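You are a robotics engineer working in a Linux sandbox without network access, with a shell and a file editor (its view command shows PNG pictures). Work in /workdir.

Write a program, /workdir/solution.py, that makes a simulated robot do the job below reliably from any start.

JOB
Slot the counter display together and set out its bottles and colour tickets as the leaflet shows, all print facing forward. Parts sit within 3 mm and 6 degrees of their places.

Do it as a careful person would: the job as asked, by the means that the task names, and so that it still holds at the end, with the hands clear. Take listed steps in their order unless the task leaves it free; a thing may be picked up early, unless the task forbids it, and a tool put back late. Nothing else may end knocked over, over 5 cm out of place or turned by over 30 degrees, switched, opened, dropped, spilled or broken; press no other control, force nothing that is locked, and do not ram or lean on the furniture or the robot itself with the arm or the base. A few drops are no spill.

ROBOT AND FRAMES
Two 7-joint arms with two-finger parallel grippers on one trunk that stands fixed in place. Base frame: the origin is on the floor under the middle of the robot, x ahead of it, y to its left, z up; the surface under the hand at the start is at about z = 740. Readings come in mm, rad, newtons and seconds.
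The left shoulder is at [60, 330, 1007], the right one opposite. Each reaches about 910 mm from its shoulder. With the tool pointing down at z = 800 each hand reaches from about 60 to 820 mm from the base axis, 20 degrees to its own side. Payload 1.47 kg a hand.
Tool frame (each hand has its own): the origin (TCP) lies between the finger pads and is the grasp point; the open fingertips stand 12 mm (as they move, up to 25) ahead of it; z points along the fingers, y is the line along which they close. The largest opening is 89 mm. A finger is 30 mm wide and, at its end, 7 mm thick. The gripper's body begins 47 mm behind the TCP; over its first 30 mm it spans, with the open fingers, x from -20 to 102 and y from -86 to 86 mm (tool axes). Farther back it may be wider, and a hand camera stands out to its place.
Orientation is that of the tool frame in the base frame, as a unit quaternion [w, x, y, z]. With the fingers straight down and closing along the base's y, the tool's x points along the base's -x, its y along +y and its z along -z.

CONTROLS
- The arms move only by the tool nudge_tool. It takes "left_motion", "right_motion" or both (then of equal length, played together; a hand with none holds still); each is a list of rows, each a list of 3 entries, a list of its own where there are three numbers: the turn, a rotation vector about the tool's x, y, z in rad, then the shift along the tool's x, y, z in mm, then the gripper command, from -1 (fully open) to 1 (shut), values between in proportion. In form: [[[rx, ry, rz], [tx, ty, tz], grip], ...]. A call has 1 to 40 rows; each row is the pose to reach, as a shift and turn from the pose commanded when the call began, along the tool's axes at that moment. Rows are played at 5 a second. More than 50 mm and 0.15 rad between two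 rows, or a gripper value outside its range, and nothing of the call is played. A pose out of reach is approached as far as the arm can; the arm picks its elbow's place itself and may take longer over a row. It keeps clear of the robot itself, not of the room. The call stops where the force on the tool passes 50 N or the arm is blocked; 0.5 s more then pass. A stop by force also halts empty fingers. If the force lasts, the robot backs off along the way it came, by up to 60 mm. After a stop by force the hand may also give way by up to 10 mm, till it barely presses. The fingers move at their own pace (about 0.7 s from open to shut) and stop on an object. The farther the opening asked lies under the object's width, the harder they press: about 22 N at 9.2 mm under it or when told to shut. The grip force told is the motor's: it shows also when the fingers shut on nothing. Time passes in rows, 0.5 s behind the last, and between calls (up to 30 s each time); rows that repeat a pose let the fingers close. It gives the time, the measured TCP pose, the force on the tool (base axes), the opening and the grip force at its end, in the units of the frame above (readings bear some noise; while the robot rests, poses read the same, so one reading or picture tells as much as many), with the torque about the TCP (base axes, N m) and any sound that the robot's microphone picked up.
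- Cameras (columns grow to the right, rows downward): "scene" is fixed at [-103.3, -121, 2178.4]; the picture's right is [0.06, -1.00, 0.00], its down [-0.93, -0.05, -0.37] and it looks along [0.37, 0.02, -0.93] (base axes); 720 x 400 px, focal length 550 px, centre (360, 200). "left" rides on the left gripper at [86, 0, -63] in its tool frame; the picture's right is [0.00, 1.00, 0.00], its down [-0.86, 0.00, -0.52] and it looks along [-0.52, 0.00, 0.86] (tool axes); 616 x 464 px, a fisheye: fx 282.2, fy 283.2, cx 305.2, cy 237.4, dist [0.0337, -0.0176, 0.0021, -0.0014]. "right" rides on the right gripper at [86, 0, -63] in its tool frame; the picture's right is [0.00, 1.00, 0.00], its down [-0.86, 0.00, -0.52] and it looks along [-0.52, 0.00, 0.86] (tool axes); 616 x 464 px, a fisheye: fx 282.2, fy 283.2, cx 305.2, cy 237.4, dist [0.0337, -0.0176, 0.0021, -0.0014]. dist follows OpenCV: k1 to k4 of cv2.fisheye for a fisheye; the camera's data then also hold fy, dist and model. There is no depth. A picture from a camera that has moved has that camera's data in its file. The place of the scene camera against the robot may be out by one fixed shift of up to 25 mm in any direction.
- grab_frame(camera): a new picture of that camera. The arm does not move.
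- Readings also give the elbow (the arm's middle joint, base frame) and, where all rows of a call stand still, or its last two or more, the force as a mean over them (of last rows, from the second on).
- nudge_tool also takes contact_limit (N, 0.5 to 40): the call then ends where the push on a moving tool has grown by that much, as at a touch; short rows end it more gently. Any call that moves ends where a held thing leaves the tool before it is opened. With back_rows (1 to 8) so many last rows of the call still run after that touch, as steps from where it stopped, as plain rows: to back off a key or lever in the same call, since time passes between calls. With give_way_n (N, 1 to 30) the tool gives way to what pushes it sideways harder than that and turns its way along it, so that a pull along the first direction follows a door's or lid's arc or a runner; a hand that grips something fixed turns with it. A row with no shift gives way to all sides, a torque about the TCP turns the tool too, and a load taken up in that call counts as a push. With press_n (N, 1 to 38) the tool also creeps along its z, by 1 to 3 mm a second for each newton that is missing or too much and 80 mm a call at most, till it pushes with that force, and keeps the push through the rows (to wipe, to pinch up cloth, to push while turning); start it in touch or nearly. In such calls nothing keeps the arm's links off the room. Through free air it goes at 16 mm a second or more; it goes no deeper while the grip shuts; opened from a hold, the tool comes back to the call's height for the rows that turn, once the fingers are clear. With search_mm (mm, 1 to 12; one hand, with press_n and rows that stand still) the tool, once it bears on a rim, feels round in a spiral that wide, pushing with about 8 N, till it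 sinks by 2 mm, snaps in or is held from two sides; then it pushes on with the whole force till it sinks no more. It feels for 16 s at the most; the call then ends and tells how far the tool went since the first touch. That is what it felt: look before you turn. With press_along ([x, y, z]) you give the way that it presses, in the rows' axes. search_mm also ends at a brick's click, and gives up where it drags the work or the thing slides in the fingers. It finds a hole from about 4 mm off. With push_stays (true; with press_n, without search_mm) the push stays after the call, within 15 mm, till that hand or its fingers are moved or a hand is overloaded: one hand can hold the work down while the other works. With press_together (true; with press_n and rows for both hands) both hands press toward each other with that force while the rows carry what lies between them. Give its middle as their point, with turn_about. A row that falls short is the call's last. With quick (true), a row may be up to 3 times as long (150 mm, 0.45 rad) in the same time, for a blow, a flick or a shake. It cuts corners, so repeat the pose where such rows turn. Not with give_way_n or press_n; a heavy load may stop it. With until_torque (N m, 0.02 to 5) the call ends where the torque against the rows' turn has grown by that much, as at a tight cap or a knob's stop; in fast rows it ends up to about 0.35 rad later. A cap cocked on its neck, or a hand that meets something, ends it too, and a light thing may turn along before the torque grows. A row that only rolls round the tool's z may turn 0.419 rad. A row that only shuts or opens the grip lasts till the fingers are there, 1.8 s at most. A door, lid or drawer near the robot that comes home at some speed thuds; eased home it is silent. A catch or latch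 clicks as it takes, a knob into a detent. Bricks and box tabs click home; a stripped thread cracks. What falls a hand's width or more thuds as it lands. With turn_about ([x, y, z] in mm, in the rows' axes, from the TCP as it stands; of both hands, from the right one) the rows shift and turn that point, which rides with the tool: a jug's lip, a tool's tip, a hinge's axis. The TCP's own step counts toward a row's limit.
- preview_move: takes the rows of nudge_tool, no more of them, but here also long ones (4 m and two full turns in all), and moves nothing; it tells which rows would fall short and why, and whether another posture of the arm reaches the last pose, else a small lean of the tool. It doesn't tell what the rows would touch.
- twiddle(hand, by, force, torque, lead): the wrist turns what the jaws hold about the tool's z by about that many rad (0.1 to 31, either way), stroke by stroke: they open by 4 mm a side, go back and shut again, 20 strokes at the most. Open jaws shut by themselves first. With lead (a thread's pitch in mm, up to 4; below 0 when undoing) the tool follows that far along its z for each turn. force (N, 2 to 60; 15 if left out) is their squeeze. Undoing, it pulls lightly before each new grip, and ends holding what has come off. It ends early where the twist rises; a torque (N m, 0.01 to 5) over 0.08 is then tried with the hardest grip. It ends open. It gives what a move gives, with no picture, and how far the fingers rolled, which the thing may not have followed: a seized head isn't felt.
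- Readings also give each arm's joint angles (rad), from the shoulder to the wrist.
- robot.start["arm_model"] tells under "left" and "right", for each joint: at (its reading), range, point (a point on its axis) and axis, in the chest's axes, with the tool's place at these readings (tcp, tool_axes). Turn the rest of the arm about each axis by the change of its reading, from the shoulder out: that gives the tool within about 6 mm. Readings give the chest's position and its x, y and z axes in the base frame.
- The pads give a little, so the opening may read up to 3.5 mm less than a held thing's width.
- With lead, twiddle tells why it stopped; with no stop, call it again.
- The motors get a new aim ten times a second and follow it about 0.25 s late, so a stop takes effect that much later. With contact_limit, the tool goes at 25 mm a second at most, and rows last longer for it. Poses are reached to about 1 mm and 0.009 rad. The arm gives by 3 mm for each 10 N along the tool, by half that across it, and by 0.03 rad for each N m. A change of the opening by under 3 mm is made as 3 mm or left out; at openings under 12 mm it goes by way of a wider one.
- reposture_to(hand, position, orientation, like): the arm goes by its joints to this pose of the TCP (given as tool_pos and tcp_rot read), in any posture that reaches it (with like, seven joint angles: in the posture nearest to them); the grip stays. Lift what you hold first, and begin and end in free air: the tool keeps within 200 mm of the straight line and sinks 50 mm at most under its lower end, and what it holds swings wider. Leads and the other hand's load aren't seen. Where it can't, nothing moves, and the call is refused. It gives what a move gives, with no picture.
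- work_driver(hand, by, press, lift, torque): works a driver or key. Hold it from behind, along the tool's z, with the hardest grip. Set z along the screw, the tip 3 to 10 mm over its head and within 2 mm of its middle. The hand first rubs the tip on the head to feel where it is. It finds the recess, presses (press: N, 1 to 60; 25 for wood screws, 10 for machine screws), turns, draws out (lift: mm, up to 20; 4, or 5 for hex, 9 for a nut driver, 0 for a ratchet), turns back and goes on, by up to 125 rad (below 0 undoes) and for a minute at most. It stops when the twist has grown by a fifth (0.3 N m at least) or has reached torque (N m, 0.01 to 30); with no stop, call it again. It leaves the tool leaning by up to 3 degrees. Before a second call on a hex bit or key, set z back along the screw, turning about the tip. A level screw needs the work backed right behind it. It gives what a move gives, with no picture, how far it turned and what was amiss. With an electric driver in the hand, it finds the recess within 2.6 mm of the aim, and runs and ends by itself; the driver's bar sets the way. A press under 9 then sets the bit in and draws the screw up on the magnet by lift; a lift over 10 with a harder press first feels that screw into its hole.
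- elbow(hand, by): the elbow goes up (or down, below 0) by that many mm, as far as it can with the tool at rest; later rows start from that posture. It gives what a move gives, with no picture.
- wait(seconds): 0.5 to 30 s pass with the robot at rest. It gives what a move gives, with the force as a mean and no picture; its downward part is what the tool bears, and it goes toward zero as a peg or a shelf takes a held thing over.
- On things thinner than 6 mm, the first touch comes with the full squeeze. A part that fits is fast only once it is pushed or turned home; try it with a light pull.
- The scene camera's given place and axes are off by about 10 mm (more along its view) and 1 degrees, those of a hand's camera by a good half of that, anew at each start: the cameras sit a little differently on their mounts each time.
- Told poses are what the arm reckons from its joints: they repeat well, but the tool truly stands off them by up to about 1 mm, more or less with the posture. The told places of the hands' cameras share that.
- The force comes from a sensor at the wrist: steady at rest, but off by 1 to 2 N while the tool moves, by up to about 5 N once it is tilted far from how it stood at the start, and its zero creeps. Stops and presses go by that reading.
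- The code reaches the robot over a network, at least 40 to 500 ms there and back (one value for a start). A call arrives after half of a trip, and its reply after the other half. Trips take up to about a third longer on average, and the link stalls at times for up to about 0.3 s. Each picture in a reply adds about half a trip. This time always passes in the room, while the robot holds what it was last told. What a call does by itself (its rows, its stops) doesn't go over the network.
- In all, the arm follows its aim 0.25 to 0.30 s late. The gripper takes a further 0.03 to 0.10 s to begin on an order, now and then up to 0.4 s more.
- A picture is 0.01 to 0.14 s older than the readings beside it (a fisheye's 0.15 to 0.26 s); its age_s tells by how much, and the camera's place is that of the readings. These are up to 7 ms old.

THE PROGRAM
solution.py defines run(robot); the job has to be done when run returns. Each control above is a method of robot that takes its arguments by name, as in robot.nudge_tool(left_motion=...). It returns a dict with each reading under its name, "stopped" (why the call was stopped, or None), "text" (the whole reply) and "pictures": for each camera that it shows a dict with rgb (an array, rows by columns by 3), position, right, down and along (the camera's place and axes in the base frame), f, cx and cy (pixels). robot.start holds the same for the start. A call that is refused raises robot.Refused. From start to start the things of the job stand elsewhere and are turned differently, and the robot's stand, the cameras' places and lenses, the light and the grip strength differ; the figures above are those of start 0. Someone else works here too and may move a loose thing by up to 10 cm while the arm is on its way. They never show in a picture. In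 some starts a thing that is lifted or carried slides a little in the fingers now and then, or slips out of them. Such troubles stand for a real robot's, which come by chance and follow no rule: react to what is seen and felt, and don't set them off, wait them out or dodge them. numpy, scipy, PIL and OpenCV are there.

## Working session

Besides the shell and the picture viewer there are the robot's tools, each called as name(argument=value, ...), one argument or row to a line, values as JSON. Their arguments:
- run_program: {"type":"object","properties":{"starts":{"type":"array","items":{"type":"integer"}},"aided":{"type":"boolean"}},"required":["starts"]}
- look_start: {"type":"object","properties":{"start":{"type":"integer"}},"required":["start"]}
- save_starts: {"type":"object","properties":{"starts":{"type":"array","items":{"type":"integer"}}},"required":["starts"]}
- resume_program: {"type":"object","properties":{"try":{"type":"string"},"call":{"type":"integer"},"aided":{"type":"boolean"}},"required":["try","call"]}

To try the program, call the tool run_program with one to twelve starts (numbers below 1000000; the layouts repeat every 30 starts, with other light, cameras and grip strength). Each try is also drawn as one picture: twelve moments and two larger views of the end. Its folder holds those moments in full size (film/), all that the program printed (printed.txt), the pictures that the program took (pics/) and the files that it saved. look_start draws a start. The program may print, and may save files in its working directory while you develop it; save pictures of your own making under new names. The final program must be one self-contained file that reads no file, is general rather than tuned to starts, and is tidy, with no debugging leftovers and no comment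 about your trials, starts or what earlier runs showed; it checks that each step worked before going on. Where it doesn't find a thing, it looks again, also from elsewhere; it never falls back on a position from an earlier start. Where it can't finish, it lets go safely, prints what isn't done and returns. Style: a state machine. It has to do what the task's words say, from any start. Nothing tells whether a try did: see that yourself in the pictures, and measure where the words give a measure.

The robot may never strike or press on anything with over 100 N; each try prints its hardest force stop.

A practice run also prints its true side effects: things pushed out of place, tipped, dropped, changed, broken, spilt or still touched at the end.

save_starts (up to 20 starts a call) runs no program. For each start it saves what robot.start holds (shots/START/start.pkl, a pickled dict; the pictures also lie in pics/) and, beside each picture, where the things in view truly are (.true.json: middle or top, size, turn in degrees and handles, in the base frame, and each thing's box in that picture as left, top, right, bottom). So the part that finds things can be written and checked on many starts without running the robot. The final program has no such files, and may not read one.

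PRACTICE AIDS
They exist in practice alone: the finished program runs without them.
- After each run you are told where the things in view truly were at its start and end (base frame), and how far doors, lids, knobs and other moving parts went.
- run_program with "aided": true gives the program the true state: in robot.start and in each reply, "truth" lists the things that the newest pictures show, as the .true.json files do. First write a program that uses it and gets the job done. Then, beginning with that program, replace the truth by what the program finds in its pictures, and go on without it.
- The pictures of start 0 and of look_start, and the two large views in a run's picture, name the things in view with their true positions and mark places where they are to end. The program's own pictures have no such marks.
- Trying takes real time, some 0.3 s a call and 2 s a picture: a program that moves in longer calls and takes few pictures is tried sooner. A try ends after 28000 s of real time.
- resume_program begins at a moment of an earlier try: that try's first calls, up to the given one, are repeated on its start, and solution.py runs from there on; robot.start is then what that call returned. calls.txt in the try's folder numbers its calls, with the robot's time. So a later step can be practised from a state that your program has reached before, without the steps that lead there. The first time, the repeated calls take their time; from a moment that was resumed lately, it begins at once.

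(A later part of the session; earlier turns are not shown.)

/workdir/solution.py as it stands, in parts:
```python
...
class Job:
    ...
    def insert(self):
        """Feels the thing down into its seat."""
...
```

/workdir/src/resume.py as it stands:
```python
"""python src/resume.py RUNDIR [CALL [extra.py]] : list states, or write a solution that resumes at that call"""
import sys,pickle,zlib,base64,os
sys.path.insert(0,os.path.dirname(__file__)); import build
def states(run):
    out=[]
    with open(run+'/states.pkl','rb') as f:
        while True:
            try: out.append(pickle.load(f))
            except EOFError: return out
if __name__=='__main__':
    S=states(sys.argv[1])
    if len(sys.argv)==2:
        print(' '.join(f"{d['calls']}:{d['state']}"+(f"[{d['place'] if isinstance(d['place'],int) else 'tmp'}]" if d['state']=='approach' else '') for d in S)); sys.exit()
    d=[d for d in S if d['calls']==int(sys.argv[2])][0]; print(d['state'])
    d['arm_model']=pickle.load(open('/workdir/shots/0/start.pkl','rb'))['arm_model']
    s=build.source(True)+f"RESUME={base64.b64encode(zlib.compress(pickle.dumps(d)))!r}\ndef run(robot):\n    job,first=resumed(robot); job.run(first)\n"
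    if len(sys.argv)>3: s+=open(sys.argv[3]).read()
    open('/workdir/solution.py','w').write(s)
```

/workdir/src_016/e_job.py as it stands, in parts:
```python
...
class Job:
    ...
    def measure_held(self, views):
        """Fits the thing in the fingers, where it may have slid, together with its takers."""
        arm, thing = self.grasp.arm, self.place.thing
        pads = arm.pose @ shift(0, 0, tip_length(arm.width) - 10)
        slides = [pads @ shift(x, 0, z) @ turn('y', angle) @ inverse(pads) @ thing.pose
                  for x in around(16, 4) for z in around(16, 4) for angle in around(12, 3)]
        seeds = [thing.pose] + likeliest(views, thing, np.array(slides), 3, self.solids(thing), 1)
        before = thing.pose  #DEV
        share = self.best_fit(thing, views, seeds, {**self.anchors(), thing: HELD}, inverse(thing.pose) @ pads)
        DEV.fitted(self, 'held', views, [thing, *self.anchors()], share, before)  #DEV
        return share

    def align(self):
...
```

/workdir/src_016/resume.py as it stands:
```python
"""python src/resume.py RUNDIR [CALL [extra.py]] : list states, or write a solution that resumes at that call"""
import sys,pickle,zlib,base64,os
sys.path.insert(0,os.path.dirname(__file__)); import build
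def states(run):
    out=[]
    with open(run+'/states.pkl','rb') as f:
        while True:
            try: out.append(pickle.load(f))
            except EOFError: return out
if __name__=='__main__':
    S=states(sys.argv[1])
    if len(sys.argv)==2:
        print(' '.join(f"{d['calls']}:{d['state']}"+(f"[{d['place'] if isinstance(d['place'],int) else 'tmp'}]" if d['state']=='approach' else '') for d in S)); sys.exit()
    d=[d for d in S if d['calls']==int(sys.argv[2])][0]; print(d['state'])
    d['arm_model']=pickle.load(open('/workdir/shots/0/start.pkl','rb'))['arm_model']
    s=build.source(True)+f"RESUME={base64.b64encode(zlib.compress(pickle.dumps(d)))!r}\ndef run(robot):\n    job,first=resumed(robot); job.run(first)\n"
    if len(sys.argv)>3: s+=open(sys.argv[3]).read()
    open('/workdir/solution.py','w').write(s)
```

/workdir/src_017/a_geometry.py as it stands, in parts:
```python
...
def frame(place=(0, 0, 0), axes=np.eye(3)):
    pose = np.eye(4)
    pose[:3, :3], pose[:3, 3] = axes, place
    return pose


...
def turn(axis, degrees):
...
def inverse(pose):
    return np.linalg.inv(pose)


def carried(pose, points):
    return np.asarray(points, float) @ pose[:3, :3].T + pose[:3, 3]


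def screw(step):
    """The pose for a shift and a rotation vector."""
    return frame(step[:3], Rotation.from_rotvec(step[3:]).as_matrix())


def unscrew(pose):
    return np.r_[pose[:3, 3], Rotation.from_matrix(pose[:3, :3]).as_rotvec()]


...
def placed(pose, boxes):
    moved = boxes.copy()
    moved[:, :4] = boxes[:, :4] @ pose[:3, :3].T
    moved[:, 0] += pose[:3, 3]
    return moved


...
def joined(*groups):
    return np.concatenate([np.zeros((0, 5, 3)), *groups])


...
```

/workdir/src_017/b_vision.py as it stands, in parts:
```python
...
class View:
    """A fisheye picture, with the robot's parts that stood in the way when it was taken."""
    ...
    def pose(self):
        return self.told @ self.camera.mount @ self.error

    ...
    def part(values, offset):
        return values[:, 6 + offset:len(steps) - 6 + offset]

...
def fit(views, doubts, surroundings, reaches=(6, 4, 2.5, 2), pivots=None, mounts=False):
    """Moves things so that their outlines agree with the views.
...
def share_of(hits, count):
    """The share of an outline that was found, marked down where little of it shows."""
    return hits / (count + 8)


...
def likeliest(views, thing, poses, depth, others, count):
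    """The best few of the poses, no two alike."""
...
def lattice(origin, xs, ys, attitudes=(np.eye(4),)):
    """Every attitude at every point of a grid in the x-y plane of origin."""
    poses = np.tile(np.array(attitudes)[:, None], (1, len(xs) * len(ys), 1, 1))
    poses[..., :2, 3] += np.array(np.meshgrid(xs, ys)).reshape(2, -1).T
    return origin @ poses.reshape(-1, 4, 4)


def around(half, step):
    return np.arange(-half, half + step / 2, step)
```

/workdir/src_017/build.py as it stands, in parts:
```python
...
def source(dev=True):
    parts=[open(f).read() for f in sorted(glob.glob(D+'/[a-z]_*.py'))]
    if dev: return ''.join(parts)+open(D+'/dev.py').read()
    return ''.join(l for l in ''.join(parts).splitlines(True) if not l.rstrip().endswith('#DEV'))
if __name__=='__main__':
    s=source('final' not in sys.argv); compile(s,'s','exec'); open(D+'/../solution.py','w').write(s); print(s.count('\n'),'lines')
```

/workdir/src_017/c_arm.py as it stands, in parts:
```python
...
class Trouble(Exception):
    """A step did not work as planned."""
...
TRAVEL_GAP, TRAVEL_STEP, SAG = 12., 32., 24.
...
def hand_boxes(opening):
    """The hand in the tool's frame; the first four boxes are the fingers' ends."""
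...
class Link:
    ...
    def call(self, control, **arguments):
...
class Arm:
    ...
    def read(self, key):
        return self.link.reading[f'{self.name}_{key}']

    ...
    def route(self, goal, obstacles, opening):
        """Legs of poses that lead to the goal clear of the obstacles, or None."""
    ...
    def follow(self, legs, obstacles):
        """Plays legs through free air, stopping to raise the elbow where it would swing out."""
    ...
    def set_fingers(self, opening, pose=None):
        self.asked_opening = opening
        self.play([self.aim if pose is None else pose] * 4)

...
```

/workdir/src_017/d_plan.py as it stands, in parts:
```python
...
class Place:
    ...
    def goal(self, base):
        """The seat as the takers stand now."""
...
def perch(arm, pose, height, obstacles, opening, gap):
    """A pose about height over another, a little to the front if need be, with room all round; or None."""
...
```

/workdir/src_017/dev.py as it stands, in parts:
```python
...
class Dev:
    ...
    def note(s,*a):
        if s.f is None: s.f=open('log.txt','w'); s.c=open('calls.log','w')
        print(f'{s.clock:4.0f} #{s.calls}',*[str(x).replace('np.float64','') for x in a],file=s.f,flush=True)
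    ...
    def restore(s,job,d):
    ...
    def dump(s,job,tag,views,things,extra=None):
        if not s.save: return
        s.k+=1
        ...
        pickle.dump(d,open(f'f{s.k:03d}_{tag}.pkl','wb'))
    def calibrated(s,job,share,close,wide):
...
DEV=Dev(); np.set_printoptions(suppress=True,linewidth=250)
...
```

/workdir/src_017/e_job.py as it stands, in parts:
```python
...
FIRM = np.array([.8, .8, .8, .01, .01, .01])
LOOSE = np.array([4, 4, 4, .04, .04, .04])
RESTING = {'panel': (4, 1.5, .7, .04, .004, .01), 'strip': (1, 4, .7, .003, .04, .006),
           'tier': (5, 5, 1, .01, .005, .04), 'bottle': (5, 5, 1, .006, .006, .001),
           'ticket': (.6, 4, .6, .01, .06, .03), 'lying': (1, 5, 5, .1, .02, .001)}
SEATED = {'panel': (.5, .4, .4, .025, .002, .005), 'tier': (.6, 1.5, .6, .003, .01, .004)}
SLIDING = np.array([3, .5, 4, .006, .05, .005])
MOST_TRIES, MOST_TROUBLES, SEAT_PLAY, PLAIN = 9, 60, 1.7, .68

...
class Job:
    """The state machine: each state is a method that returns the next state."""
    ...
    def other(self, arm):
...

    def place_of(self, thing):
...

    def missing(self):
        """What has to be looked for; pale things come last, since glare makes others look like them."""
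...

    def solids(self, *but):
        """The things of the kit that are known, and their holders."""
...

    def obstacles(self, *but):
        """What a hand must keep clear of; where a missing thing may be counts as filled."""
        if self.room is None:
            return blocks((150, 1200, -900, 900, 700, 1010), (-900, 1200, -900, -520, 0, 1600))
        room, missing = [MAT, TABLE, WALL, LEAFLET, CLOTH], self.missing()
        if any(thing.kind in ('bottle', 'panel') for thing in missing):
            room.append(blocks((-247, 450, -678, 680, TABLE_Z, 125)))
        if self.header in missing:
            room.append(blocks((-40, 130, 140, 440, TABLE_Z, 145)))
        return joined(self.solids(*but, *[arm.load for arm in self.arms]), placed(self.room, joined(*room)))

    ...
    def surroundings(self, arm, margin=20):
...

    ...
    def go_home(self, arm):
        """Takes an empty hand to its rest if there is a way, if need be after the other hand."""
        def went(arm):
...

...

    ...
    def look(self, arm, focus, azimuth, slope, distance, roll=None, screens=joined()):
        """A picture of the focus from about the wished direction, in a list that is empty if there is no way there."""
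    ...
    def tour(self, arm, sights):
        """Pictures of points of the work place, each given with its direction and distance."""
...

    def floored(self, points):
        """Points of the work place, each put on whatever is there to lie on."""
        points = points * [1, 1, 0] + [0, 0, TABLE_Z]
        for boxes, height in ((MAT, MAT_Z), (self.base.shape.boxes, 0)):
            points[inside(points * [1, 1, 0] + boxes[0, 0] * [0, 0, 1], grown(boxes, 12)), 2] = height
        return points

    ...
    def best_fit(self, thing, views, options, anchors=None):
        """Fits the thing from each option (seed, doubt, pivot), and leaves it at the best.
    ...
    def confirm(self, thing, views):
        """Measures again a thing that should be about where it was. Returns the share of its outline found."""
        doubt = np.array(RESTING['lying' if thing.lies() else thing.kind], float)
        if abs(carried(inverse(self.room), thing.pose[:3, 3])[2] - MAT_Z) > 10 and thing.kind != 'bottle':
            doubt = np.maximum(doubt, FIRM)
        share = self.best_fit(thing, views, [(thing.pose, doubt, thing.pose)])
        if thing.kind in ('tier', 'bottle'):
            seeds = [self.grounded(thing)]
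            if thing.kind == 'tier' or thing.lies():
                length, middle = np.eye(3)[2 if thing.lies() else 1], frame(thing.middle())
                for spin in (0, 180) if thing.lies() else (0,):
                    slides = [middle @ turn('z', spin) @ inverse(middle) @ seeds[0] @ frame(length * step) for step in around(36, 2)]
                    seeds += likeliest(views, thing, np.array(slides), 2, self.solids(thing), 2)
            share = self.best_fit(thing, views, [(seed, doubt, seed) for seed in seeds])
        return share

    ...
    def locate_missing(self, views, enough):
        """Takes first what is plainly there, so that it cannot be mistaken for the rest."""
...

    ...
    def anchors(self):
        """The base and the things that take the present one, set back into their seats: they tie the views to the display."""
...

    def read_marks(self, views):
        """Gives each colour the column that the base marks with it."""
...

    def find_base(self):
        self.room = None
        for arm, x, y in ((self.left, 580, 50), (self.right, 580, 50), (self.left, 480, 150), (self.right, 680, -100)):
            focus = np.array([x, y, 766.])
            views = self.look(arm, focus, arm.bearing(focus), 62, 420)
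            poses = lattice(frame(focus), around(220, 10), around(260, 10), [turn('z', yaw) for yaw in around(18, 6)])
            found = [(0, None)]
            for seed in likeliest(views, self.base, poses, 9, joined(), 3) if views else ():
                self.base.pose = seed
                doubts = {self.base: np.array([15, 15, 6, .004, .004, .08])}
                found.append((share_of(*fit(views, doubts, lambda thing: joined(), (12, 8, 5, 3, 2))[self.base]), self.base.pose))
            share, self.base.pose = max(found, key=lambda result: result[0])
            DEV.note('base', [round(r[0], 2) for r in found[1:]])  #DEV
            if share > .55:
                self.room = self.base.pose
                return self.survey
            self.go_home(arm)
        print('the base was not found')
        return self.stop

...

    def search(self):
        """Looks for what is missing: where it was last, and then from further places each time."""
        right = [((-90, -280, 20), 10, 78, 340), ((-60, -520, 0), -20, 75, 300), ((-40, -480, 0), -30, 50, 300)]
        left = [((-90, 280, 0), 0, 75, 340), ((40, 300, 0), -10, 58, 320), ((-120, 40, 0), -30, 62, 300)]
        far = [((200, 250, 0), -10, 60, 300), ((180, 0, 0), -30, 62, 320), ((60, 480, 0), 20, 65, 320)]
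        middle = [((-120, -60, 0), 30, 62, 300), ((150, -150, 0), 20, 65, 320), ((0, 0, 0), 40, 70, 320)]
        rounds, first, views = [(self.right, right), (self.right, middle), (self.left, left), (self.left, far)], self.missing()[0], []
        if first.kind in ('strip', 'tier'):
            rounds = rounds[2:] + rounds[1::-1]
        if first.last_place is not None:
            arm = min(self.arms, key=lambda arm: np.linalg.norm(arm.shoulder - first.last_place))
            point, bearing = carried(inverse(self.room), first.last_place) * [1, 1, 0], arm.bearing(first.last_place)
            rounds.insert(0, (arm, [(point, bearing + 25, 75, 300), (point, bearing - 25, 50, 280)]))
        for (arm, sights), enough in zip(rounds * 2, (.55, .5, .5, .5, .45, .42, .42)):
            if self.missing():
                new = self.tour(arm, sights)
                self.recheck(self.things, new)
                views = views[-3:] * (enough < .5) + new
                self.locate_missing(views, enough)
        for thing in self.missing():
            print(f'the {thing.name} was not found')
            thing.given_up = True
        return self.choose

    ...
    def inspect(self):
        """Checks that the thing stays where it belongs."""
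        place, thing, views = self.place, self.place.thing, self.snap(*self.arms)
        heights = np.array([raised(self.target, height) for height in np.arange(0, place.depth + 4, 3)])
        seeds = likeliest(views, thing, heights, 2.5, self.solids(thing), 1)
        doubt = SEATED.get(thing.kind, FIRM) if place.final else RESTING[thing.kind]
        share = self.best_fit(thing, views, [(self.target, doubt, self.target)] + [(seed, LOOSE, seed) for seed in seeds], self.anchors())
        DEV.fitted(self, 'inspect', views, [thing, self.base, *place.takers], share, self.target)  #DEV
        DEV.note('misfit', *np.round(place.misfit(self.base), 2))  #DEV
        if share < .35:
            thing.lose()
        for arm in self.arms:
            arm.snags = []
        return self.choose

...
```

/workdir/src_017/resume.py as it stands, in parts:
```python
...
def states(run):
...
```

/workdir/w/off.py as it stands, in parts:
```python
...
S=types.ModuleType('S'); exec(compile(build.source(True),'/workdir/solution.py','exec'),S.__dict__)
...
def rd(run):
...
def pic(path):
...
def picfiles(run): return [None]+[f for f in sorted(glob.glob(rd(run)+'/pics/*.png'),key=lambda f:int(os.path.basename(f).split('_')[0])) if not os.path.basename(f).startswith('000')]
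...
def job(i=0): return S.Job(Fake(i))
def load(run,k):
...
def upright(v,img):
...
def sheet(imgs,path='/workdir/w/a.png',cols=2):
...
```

```bash
cd /workdir/w; cat > fall.py <<'E'
from off import *
import resume,time
globals().update({k:v for k,v in S.__dict__.items() if not k.startswith('__') and k not in('DEV','run','line')})
CAM=frame([86,0,-63],np.array([[0,1,0],[-.857,0,-.515],[-.515,0,.857]]).T)
def oldcase(run,after,count,opening=14):
    d=[d for d in resume.states(rd(run)) if d['state']=='search' and d['calls']>after][0]
    J=job(); S.DEV.restore(J,d); F=picfiles(run); V=[]
    for k in range(d['n']+1,d['n']+1+count):
        p=pic(F[k]); cam=getattr(J,p['hand']).camera
        told=frame(p['position'],np.array([p['right'],p['down'],p['along']]).T)
        v=View(p,cam,placed(told@inverse(CAM),hand_boxes(opening if p['hand']=='left' else 30))); v.raw=p['rgb']; V.append(v)
    J.by={t.name:t for t in J.things}
    return J,V
if __name__=='__main__':
    imgs=[]
    for run,c in (('017_35',74),('017_51',77),('017_38',372)):
        J,V=oldcase(run,c,3)
        imgs+=[upright(v,cv2.resize(v.raw,None,fx=.8,fy=.8,interpolation=cv2.INTER_AREA)) for v in V]
    sheet(imgs,cols=3)
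E
python fall.py
```

```text
(no output)
```

View /workdir/w/a.png

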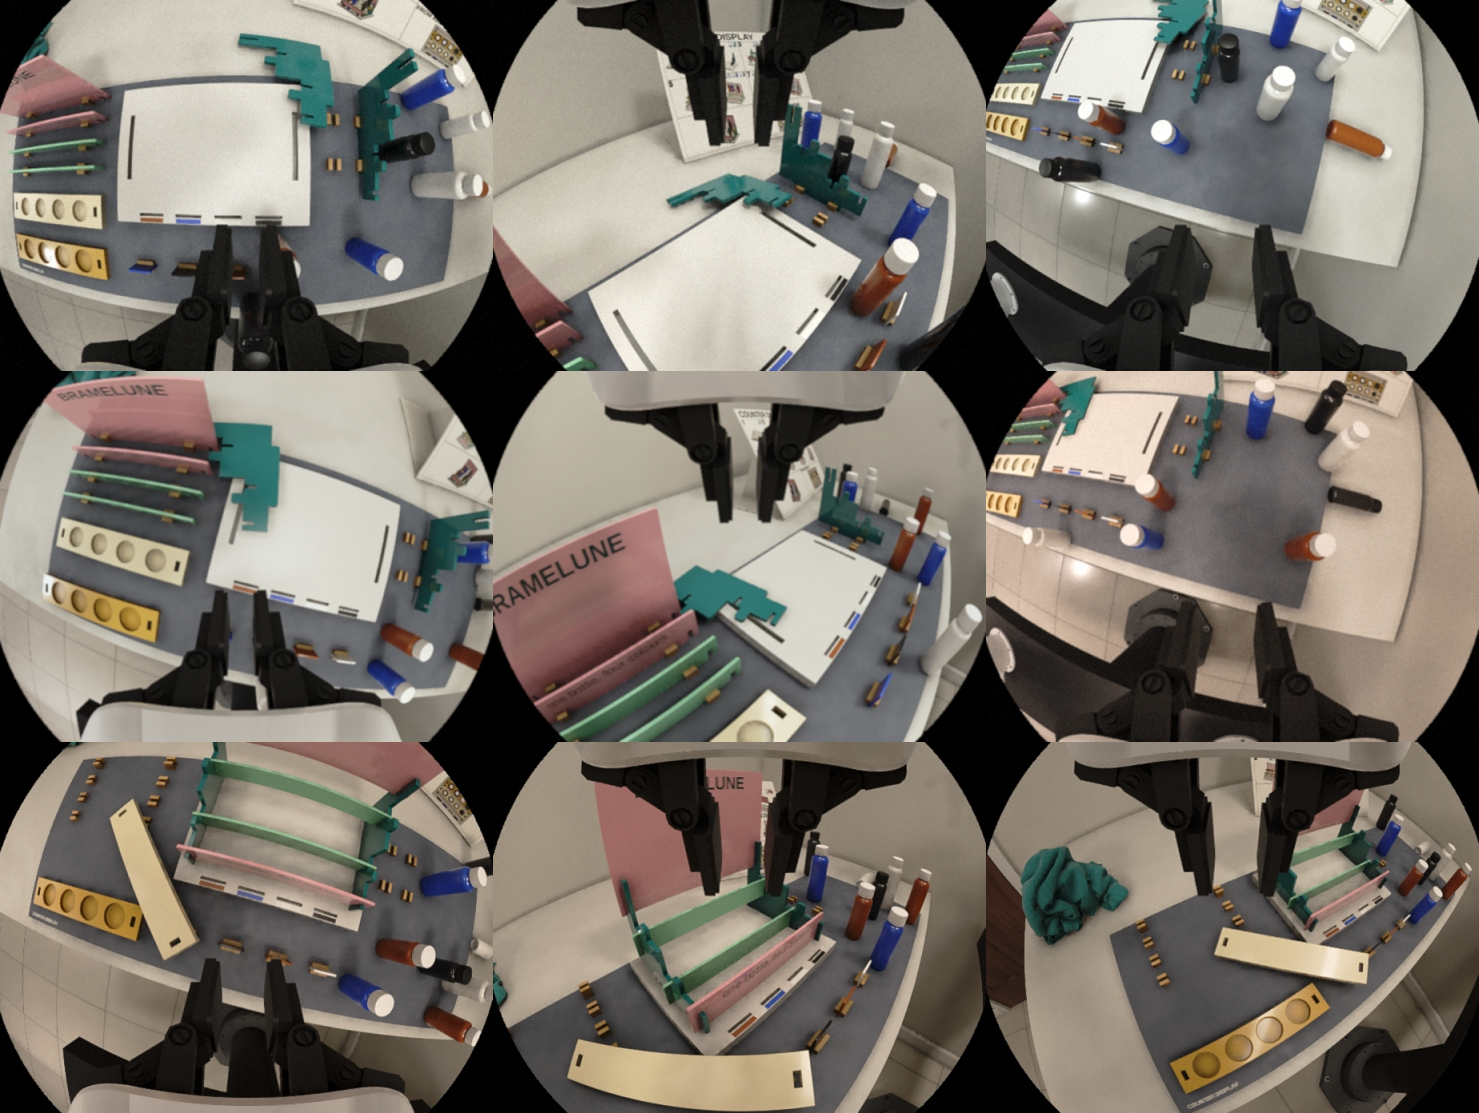

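```bash
cd /workdir; python - <<'E'
import re
p='src/e_job.py'; s=open(p).read()
a=s.index("    def find_base(self):"); b=s.index("    def search(self):")
s=s[:a]+'''    def spot_base(self, view, near, span, step):
        """The base's pose by one view alone, within span of a pose; None if it is not plainly seen."""
        poses = lattice(near, around(span, step), around(span, step), [turn('z', .55 * step * k) for k in range(-2, 3)])
        found = [(PLAIN, None)]
        for seed in likeliest([view], self.base, poses, .9 * step, joined(), 3):
            if step > 5:
                seed = self.spot_base(view, seed, 24, 4)
            if seed is not None:
                self.base.pose, doubts = seed, {self.base: np.array([15, 15, 6, .004, .004, .08])}
                found.append((share_of(*fit([view], doubts, lambda thing: joined(), (8, 5, 3, 2))[self.base]), self.base.pose))
        DEV.note('base', step, [round(r[0], 2) for r in found[1:]]) if step > 5 else 0  #DEV
        return max(found, key=lambda result: result[0])[1]

    def find_base(self):
        self.room = None
        for arm in self.arms:
            arm.camera.mount = np.eye(4)
        sights = [(self.left, 580, 50), (self.right, 580, 50), (self.left, 480, 150), (self.right, 680, -100)]
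        for arm, x, y in np.roll(sights, -self.troubles, 0):
            focus = np.array([x, y, 766.])
            for view in self.look(arm, focus, arm.bearing(focus), 62, 420):
                self.room = self.base.pose = self.spot_base(view, frame(focus), 250, 10)
            if self.room is not None:
                return self.survey
            self.go_home(arm)
        print('the base was not found')
        return self.stop

    def survey(self):
        """Calibrates both cameras on the base, and finds every part."""
        close, wide = [], []
        for arm, sights in ((self.left, [((-160, 0, 0), -20, 52, 260), ((-60, 290, 0), 0, 52, 320), ((0, 290, 0), -30, 78, 340)]),
                            (self.right, [((-140, -60, 0), 30, 55, 280), ((20, -200, 50), 50, 45, 300),
                                          ((-90, -280, 20), 10, 80, 340), ((-40, -460, 0), -10, 68, 340)])):
            bearing = arm.bearing(self.room[:3, 3])
            close += self.tour(arm, [((0, 0, 0), bearing, slope, distance, 180 - arm.side * roll) for slope, distance, roll in
                                     ((72, 270, -90), (55, 260, -10), (80, 300, 70), (55, 250, 130))])
            wide += self.tour(arm, sights)
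        spotted = [self.spot_base(view, self.room, 32, 4) for view in close]
        self.base.pose = screw(np.median([unscrew(pose) for pose in spotted + [self.room] if pose is not None], axis=0))
        doubts = {self.base: np.array([8, 8, 5, .002, .002, .02])}
        fit(close + wide, doubts, lambda thing: joined(), (14, 9, 6, 4), mounts=True)
        if share_of(*fit(close + wide, doubts, lambda thing: joined(), (3, 2), mounts=True)[self.base]) < .75:
            raise Trouble('the cameras do not agree on the base')
        self.room = self.base.pose
        self.locate_missing(wide, .55)
        share = share_of(*fit(close + wide, doubts, self.solids, (2.5, 2), mounts=True)[self.base])  #DEV
        fit(close + wide, doubts, self.solids, (2.5, 2), mounts=True)
        self.room = self.base.pose
        DEV.calibrated(self, share, close, wide)  #DEV
        self.read_marks(close)
        return self.choose

'''+s[b:]
s=s.replace("MOST_TRIES, MOST_TROUBLES, SEAT_PLAY, PLAIN = 9, 60, 1.7, .68","MOST_TRIES, MOST_TROUBLES, SEAT_PLAY, PLAIN = 9, 60, 3.3, .68")
s=s.replace('''        share = self.best_fit(thing, views, [(thing.pose, doubt, thing.pose)])
        if thing.kind in ('tier', 'bottle'):''','''        seeds = [thing.pose]
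        if thing.kind in ('panel', 'strip'):
            leans = [thing.pose @ turn('x' if thing.kind == 'panel' else 'y', lean) for lean in around(8, .5)]
            seeds += likeliest(views, thing, np.array(leans), 2, self.solids(thing), 1)
        share = self.best_fit(thing, views, [(seed, doubt, seed) for seed in seeds])
        if thing.kind in ('tier', 'bottle'):''')
s=s.replace('''        doubt = SEATED.get(thing.kind, FIRM) if place.final else RESTING[thing.kind]
        share = self.best_fit(thing, views, [(self.target, doubt, self.target)] + [(seed, LOOSE, seed) for seed in seeds], self.anchors())
''','''        options = [(self.target, SEATED.get(thing.kind, FIRM), self.target)] + [(seed, LOOSE, seed) for seed in seeds]
        share = self.best_fit(thing, views, options, self.anchors()) if place.final else self.confirm(thing, views)
''')
s=s.replace('''    def floored(self, points):''','''    def look_round(self, point, distance):
        """Pictures of a point from above and from several sides, by the hands that are near enough."""
        arms = sorted(self.arms, key=lambda arm: np.linalg.norm(arm.shoulder - point))
        arms, local = arms[:1 + (np.linalg.norm(arms[1].shoulder - point) < 900)], carried(inverse(self.room), point)
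        sights = [[(0, 82), (45, 50), (-45, 50)], [(0, 55), (-50, 45)]]
        return [view for arm, ways in list(zip(arms, sights))[::-1]
                for view in self.tour(arm, [(local, arm.bearing(point) + arm.side * aside, slope, distance) for aside, slope in ways])]

    def floored(self, points):''')
s=s.replace("if any(thing.kind in ('bottle', 'panel') for thing in missing):","if any(thing.kind in ('bottle', 'panel') or thing.last_place is not None for thing in missing):")
open(p,'w').write(s)
E
cat > src/x_none.txt <<'E'
E
rm src/x_none.txt
cat > w/h_drop.py <<'E'

# ---- practice harness: opens the fingers during a carry, to make fallen states
def harness(job, wanted, rng):
    """wanted(job) -> True if the present carry is to end in a drop"""
    carry=job.carry
    def dropping():
        arm,place=job.grasp.arm,job.place
        if not wanted(job): return carry()
        target=place.goal(job.base)@turn('z',job.grasp.spin); arm.sag=SAG
        hover=perch(arm,target@arm.grip,place.depth+18+SAG,job.obstacles(),None,9)
        job.go_home(job.other(arm))
        legs=hover is not None and arm.route(hover,job.surroundings(arm),arm.read('opening'))
        if not legs: return carry()
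        poses=[p for l in legs for p in l]; k=max(1,int(rng.uniform(.15,1)*len(poses)))
        arm.follow([poses[:k]],job.surroundings(arm))
        here=arm.pose; rows=[unscrew(inverse(here)@p) for p in (poses[k:k+3]+[poses[-1]]*3)[:3]]
        DEV.note('NOTE harness drop',place.thing.name,k,len(poses),here[:3,3].round())
        job.link.call('nudge_tool',**{arm.name+'_motion':[[r[3:].tolist(),r[:3].tolist(),float(1-2*(arm.width+16)/89)] for r in rows]})
        arm.asked_axes=arm.pose[:3,:3]; arm.set_fingers(0)
        raise Trouble('harness: nothing fell')
    dropping.__name__='carry'; job.carry=dropping
E
cat > w/h_collect.py <<'E'
def run(robot):
    job=Job(robot); rng=np.random.default_rng(int(abs(robot.start['left_tool_pos'][0]*10+robot.start['right_tool_pos'][1]*77)))
    kind=KINDS[min(KINDS,key=lambda k:np.linalg.norm(np.array(k)-robot.start['left_tool_pos']-np.array(robot.start['right_tool_pos'])))]
    def wanted(job):
        t=job.place.thing
        return {'A':t.kind in('panel','strip','tier'),'B':t.kind in('strip','tier'),'C':t is job.header and job.place.final or t.kind=='tier','D':t.kind=='ticket' or t.kind=='bottle' and rng.random()<.5}[kind]
    harness(job,wanted,rng)
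    search=job.search
    def collect():
        t=job.place.thing if job.place else None
        if t is None or t.pose is not None or t.given_up:
            if job.place is None: return search()
            for o in job.missing(): o.given_up=True
            return job.choose
        p=t.last_place.copy(); p[2]=job.room[2,3]
        views=job.look_round(p,300); truth=DEV.truth
        key={'panel':'panel','bottle':t.name.split()[0]+' dummy','tier':t.colour,'ticket':'ticket'}.get(t.kind) or t.name.split()[-1 if 'rail' in t.name else 0]
        DEV.dump(job,'fall',views,[t],dict(last=t.last_place,truth=truth)); DEV.note('NOTE fall',f'f{DEV.k}',t.name,len(views),t.last_place.round())
        t.given_up=True
        if kind in 'AB' and t.kind=='panel':
            t.done=True; t.pose=job.place_of(t).goal(job.base); t.vouched=True
        if kind in 'AB' and t is job.header: pass
        if t.name=='gold tier': return job.stop
        return job.choose
    collect.__name__='search'; job.search=collect; job.review=job.stop
    job.run(job.raise_arms)
E
python - <<'E'
import pickle,numpy as np
for i in range(6):
    s=pickle.load(open(f'/workdir/shots/{i}/start.pkl','rb')); print(i,s['left_tool_pos'],s['right_tool_pos'],[k for k in s][:40] if i==0 else '')
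E
```

```text
0 [501.6, 87.0, 1052.5] [407.5, -219.0, 1036.4] ['stopped', 'text', 'clock', 'left_tool_pos', 'left_tcp_rot', 'left_wrist_force', 'left_ft_torque', 'left_opening', 'left_finger_force', 'left_joint angles', 'left_elbow', 'right_tool_pos', 'right_tcp_rot', 'right_wrist_force', 'right_ft_torque', 'right_opening', 'right_finger_force', 'right_joint angles', 'right_elbow', 'chest position', 'chest axes', 'pictures', 'arm_model']
1 [413.5, 207.9, 1022.1] [477.8, -238.2, 1008.3] 
2 [447.0, 119.2, 1020.8] [401.0, -230.5, 1058.9] 
3 [389.6, 250.2, 1099.0] [452.1, -100.1, 1044.3] 
4 [464.9, 213.9, 1015.8] [444.4, -128.3, 1047.0] 
5 [422.9, 187.5, 1062.6] [544.6, -256.9, 1002.8] 
```

```bash
cd /workdir; python - <<'E'
import pickle,numpy as np,sys
sys.path.insert(0,'src'); import build
K={}
for i,k in zip((0,2,4,7,10, 6,9,12, 11,13, 14,15),'AAAAABBBCCDD'):
    s=pickle.load(open(f'/workdir/shots/{i}/start.pkl','rb')); K[tuple((np.array(s['left_tool_pos'])+s['right_tool_pos']).round(1).tolist())]=k
c=open('w/h_collect.py').read().replace("""        if kind in 'AB' and t.kind=='panel':
            t.done=True; t.pose=job.place_of(t).goal(job.base); t.vouched=True
""","        if t.name=='right side panel': return job.stop\n")
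open('solution.py','w').write(build.source(True)+open('w/h_drop.py').read()+f'KINDS={K!r}\n'+c)
E
python -c "
exec(open('/workdir/solution.py').read())"; cat w/sim.py | head -70
```

```text
"""kinematic stand-in: python sim.py layouts..  (planner + routes on truth, no vision)"""
from off import *
import time,itertools
from tr import truth
from scipy.spatial.transform import Rotation as R
class Kin:
    def __init__(s,m,chest):
        s.at=np.array(m['at']); s.range=np.array(m['range']); s.pt=np.array(m['point'])+chest; s.ax=S.unit(np.array(m['axis']))
        s.T0=S.screw(S.unscrew(S.frame(np.array(m['tcp'])+chest,np.array(m['tool_axes']).T))); s.q=s.at.copy(); s.cmd=s.T0.copy(); s.open=88.8
    def fk(s,q):
        T=np.eye(4); P=[];A=[]
        Rs=R.from_rotvec(s.ax*(q-s.at)[:,None]).as_matrix()
        for i in range(7):
            P.append(T[:3,:3]@s.pt[i]+T[:3,3]); A.append(T[:3,:3]@s.ax[i]); T=T@S.frame(s.pt[i]-Rs[i]@s.pt[i],Rs[i])
        return T@s.T0,np.array(P),np.array(A)
    def step(s,goal,n=4):
        for _ in range(n):
            T,P,A=s.fk(s.q); e=np.r_[(goal[:3,3]-T[:3,3])/300,R.from_matrix(goal[:3,:3]@T[:3,:3].T).as_rotvec()]
            if np.linalg.norm(e)<3e-4: break
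            J=np.vstack([np.cross(A,T[:3,3]-P).T/300,A.T]); dq=J.T@np.linalg.solve(J@J.T+1e-5*np.eye(6),e)
            s.q=np.clip(s.q+dq*min(1,.25/abs(dq).max()),s.range[:,0],s.range[:,1])
class Sim(Fake):
    def __init__(s,i):
        Fake.__init__(s,i); c=np.array(s.start['chest position']); s.k={h:Kin(s.start['arm_model'][h],c) for h in('left','right')}; s.clock=0; s.J=None; s.worst={}; s.maxsw=0
    def reply(s,stopped=None):
        r={'stopped':stopped,'text':'','clock':s.clock,'chest position':s.start['chest position']}
        for h,k in s.k.items():
            T,P,A=k.fk(k.q); x,y,z,w=R.from_matrix(T[:3,:3]).as_quat()
            r.update({h+'_tool_pos':T[:3,3].round(1).tolist(),h+'_tcp_rot':[w,x,y,z],h+'_joint angles':k.q.round(3).tolist(),h+'_elbow':P[3].round().tolist(),h+'_opening':k.open,h+'_wrist_force':[0,0,0],h+'_ft_torque':[0,0,0]})
        return r
    def check(s,h):
        J=s.J; k=s.k[h]; T,P,A=k.fk(k.q); arm=getattr(J,h)
        real=arm.links_at(k.q)
        o=s.k['left' if h=='right' else 'right']; T2,P2,A2=o.fk(o.q)
        oth=S.joined(S.placed(T2,S.hand_boxes(o.open)),J.other(arm).links_at(o.q))
        hand=S.placed(T,S.hand_boxes(k.open))
        for name,g in (('wall',S.clearance(S.joined(real,hand),S.placed(J.truth[0],S.joined(S.WALL,S.LEAFLET)))),('link',S.clearance(real,J.solids(arm.load)) if J.room is not None else 30),('arms',S.clearance(S.joined(real,hand),oth)),('limit',100*min((k.q-k.range[:,0]).min(),(k.range[:,1]-k.q).min()))):
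            if g<s.worst.get(name,(30,))[0]: s.worst[name]=(round(float(g)),h,J.place.thing.name if J.place else '',s.state)
        if J.room is not None: s.maxsw=max(s.maxsw,np.linalg.norm(arm.joints(T)[2]-P[3]))
    def nudge_tool(s,left_motion=None,right_motion=None,**o):
        h='left' if left_motion else 'right'; rows=left_motion or right_motion; k=s.k[h]; prev=np.zeros(6); J=s.J; stop=None; base=k.cmd
        assert len(rows)<=40
        for n,(r,t,g) in enumerate(rows):
            x=np.r_[t,r]; d=S.apart(S.screw(prev),S.screw(x)); prev=x
            if d[0]>50 or np.radians(d[1])>.15: raise s.Refused(f'row too long {d}')
        for n,(r,t,g) in enumerate(rows):
            k.cmd=S.screw(S.unscrew(base@S.screw(np.r_[t,r]))); arm=getattr(J,h)
            if arm.load and s.state=='insert':
                low=(k.cmd@S.inverse(arm.grip))[2,3]-J.target[2,3]
                if low<0: k.cmd=S.raised(k.cmd,-low); stop='as much as was asked'
            k.step(k.cmd); s.clock+=.2; want=(1-g)/2*89
            k.open=max(want,J.grasp.width) if want<1 else want
            if n%2==0 or n==len(rows)-1: s.check(h)
            if stop: break
        k.cmd=k.fk(k.q)[0]; s.clock+=.7
        return s.reply(stop)
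    def elbow(s,hand,by):
        k=s.k[hand]
        for _ in range(30):
            T,P,A=k.fk(k.q); J=np.vstack([np.cross(A,T[:3,3]-P).T/300,A.T]); n=np.linalg.svd(J)[2][-1]
            g=np.cross(A[:3],P[3]-P[:3])[:,2]@n[:3]
            if abs(g)<8: break
            q=k.q+n*np.sign(g)*.06
            if (q<k.range[:,0]+.03).any() or (q>k.range[:,1]-.03).any(): break
            k.q=q; k.step(k.cmd)
        s.check(hand); s.clock+=1.5; s.elbows=getattr(s,'elbows',0)+1; return s.reply()
    def wait(s,seconds): s.clock+=seconds; return s.reply()
    def preview_move(s,**a): return s.reply()
    def reposture_to(s,hand,position,orientation,like):
        k=s.k[hand]; w,x,y,z=orientation; k.cmd=S.frame(position,R.from_quat([x,y,z,w]).as_matrix()); q0=k.q; k.q=np.array(like); k.step(k.cmd,60); q1=k.q; s.clock+=2
```

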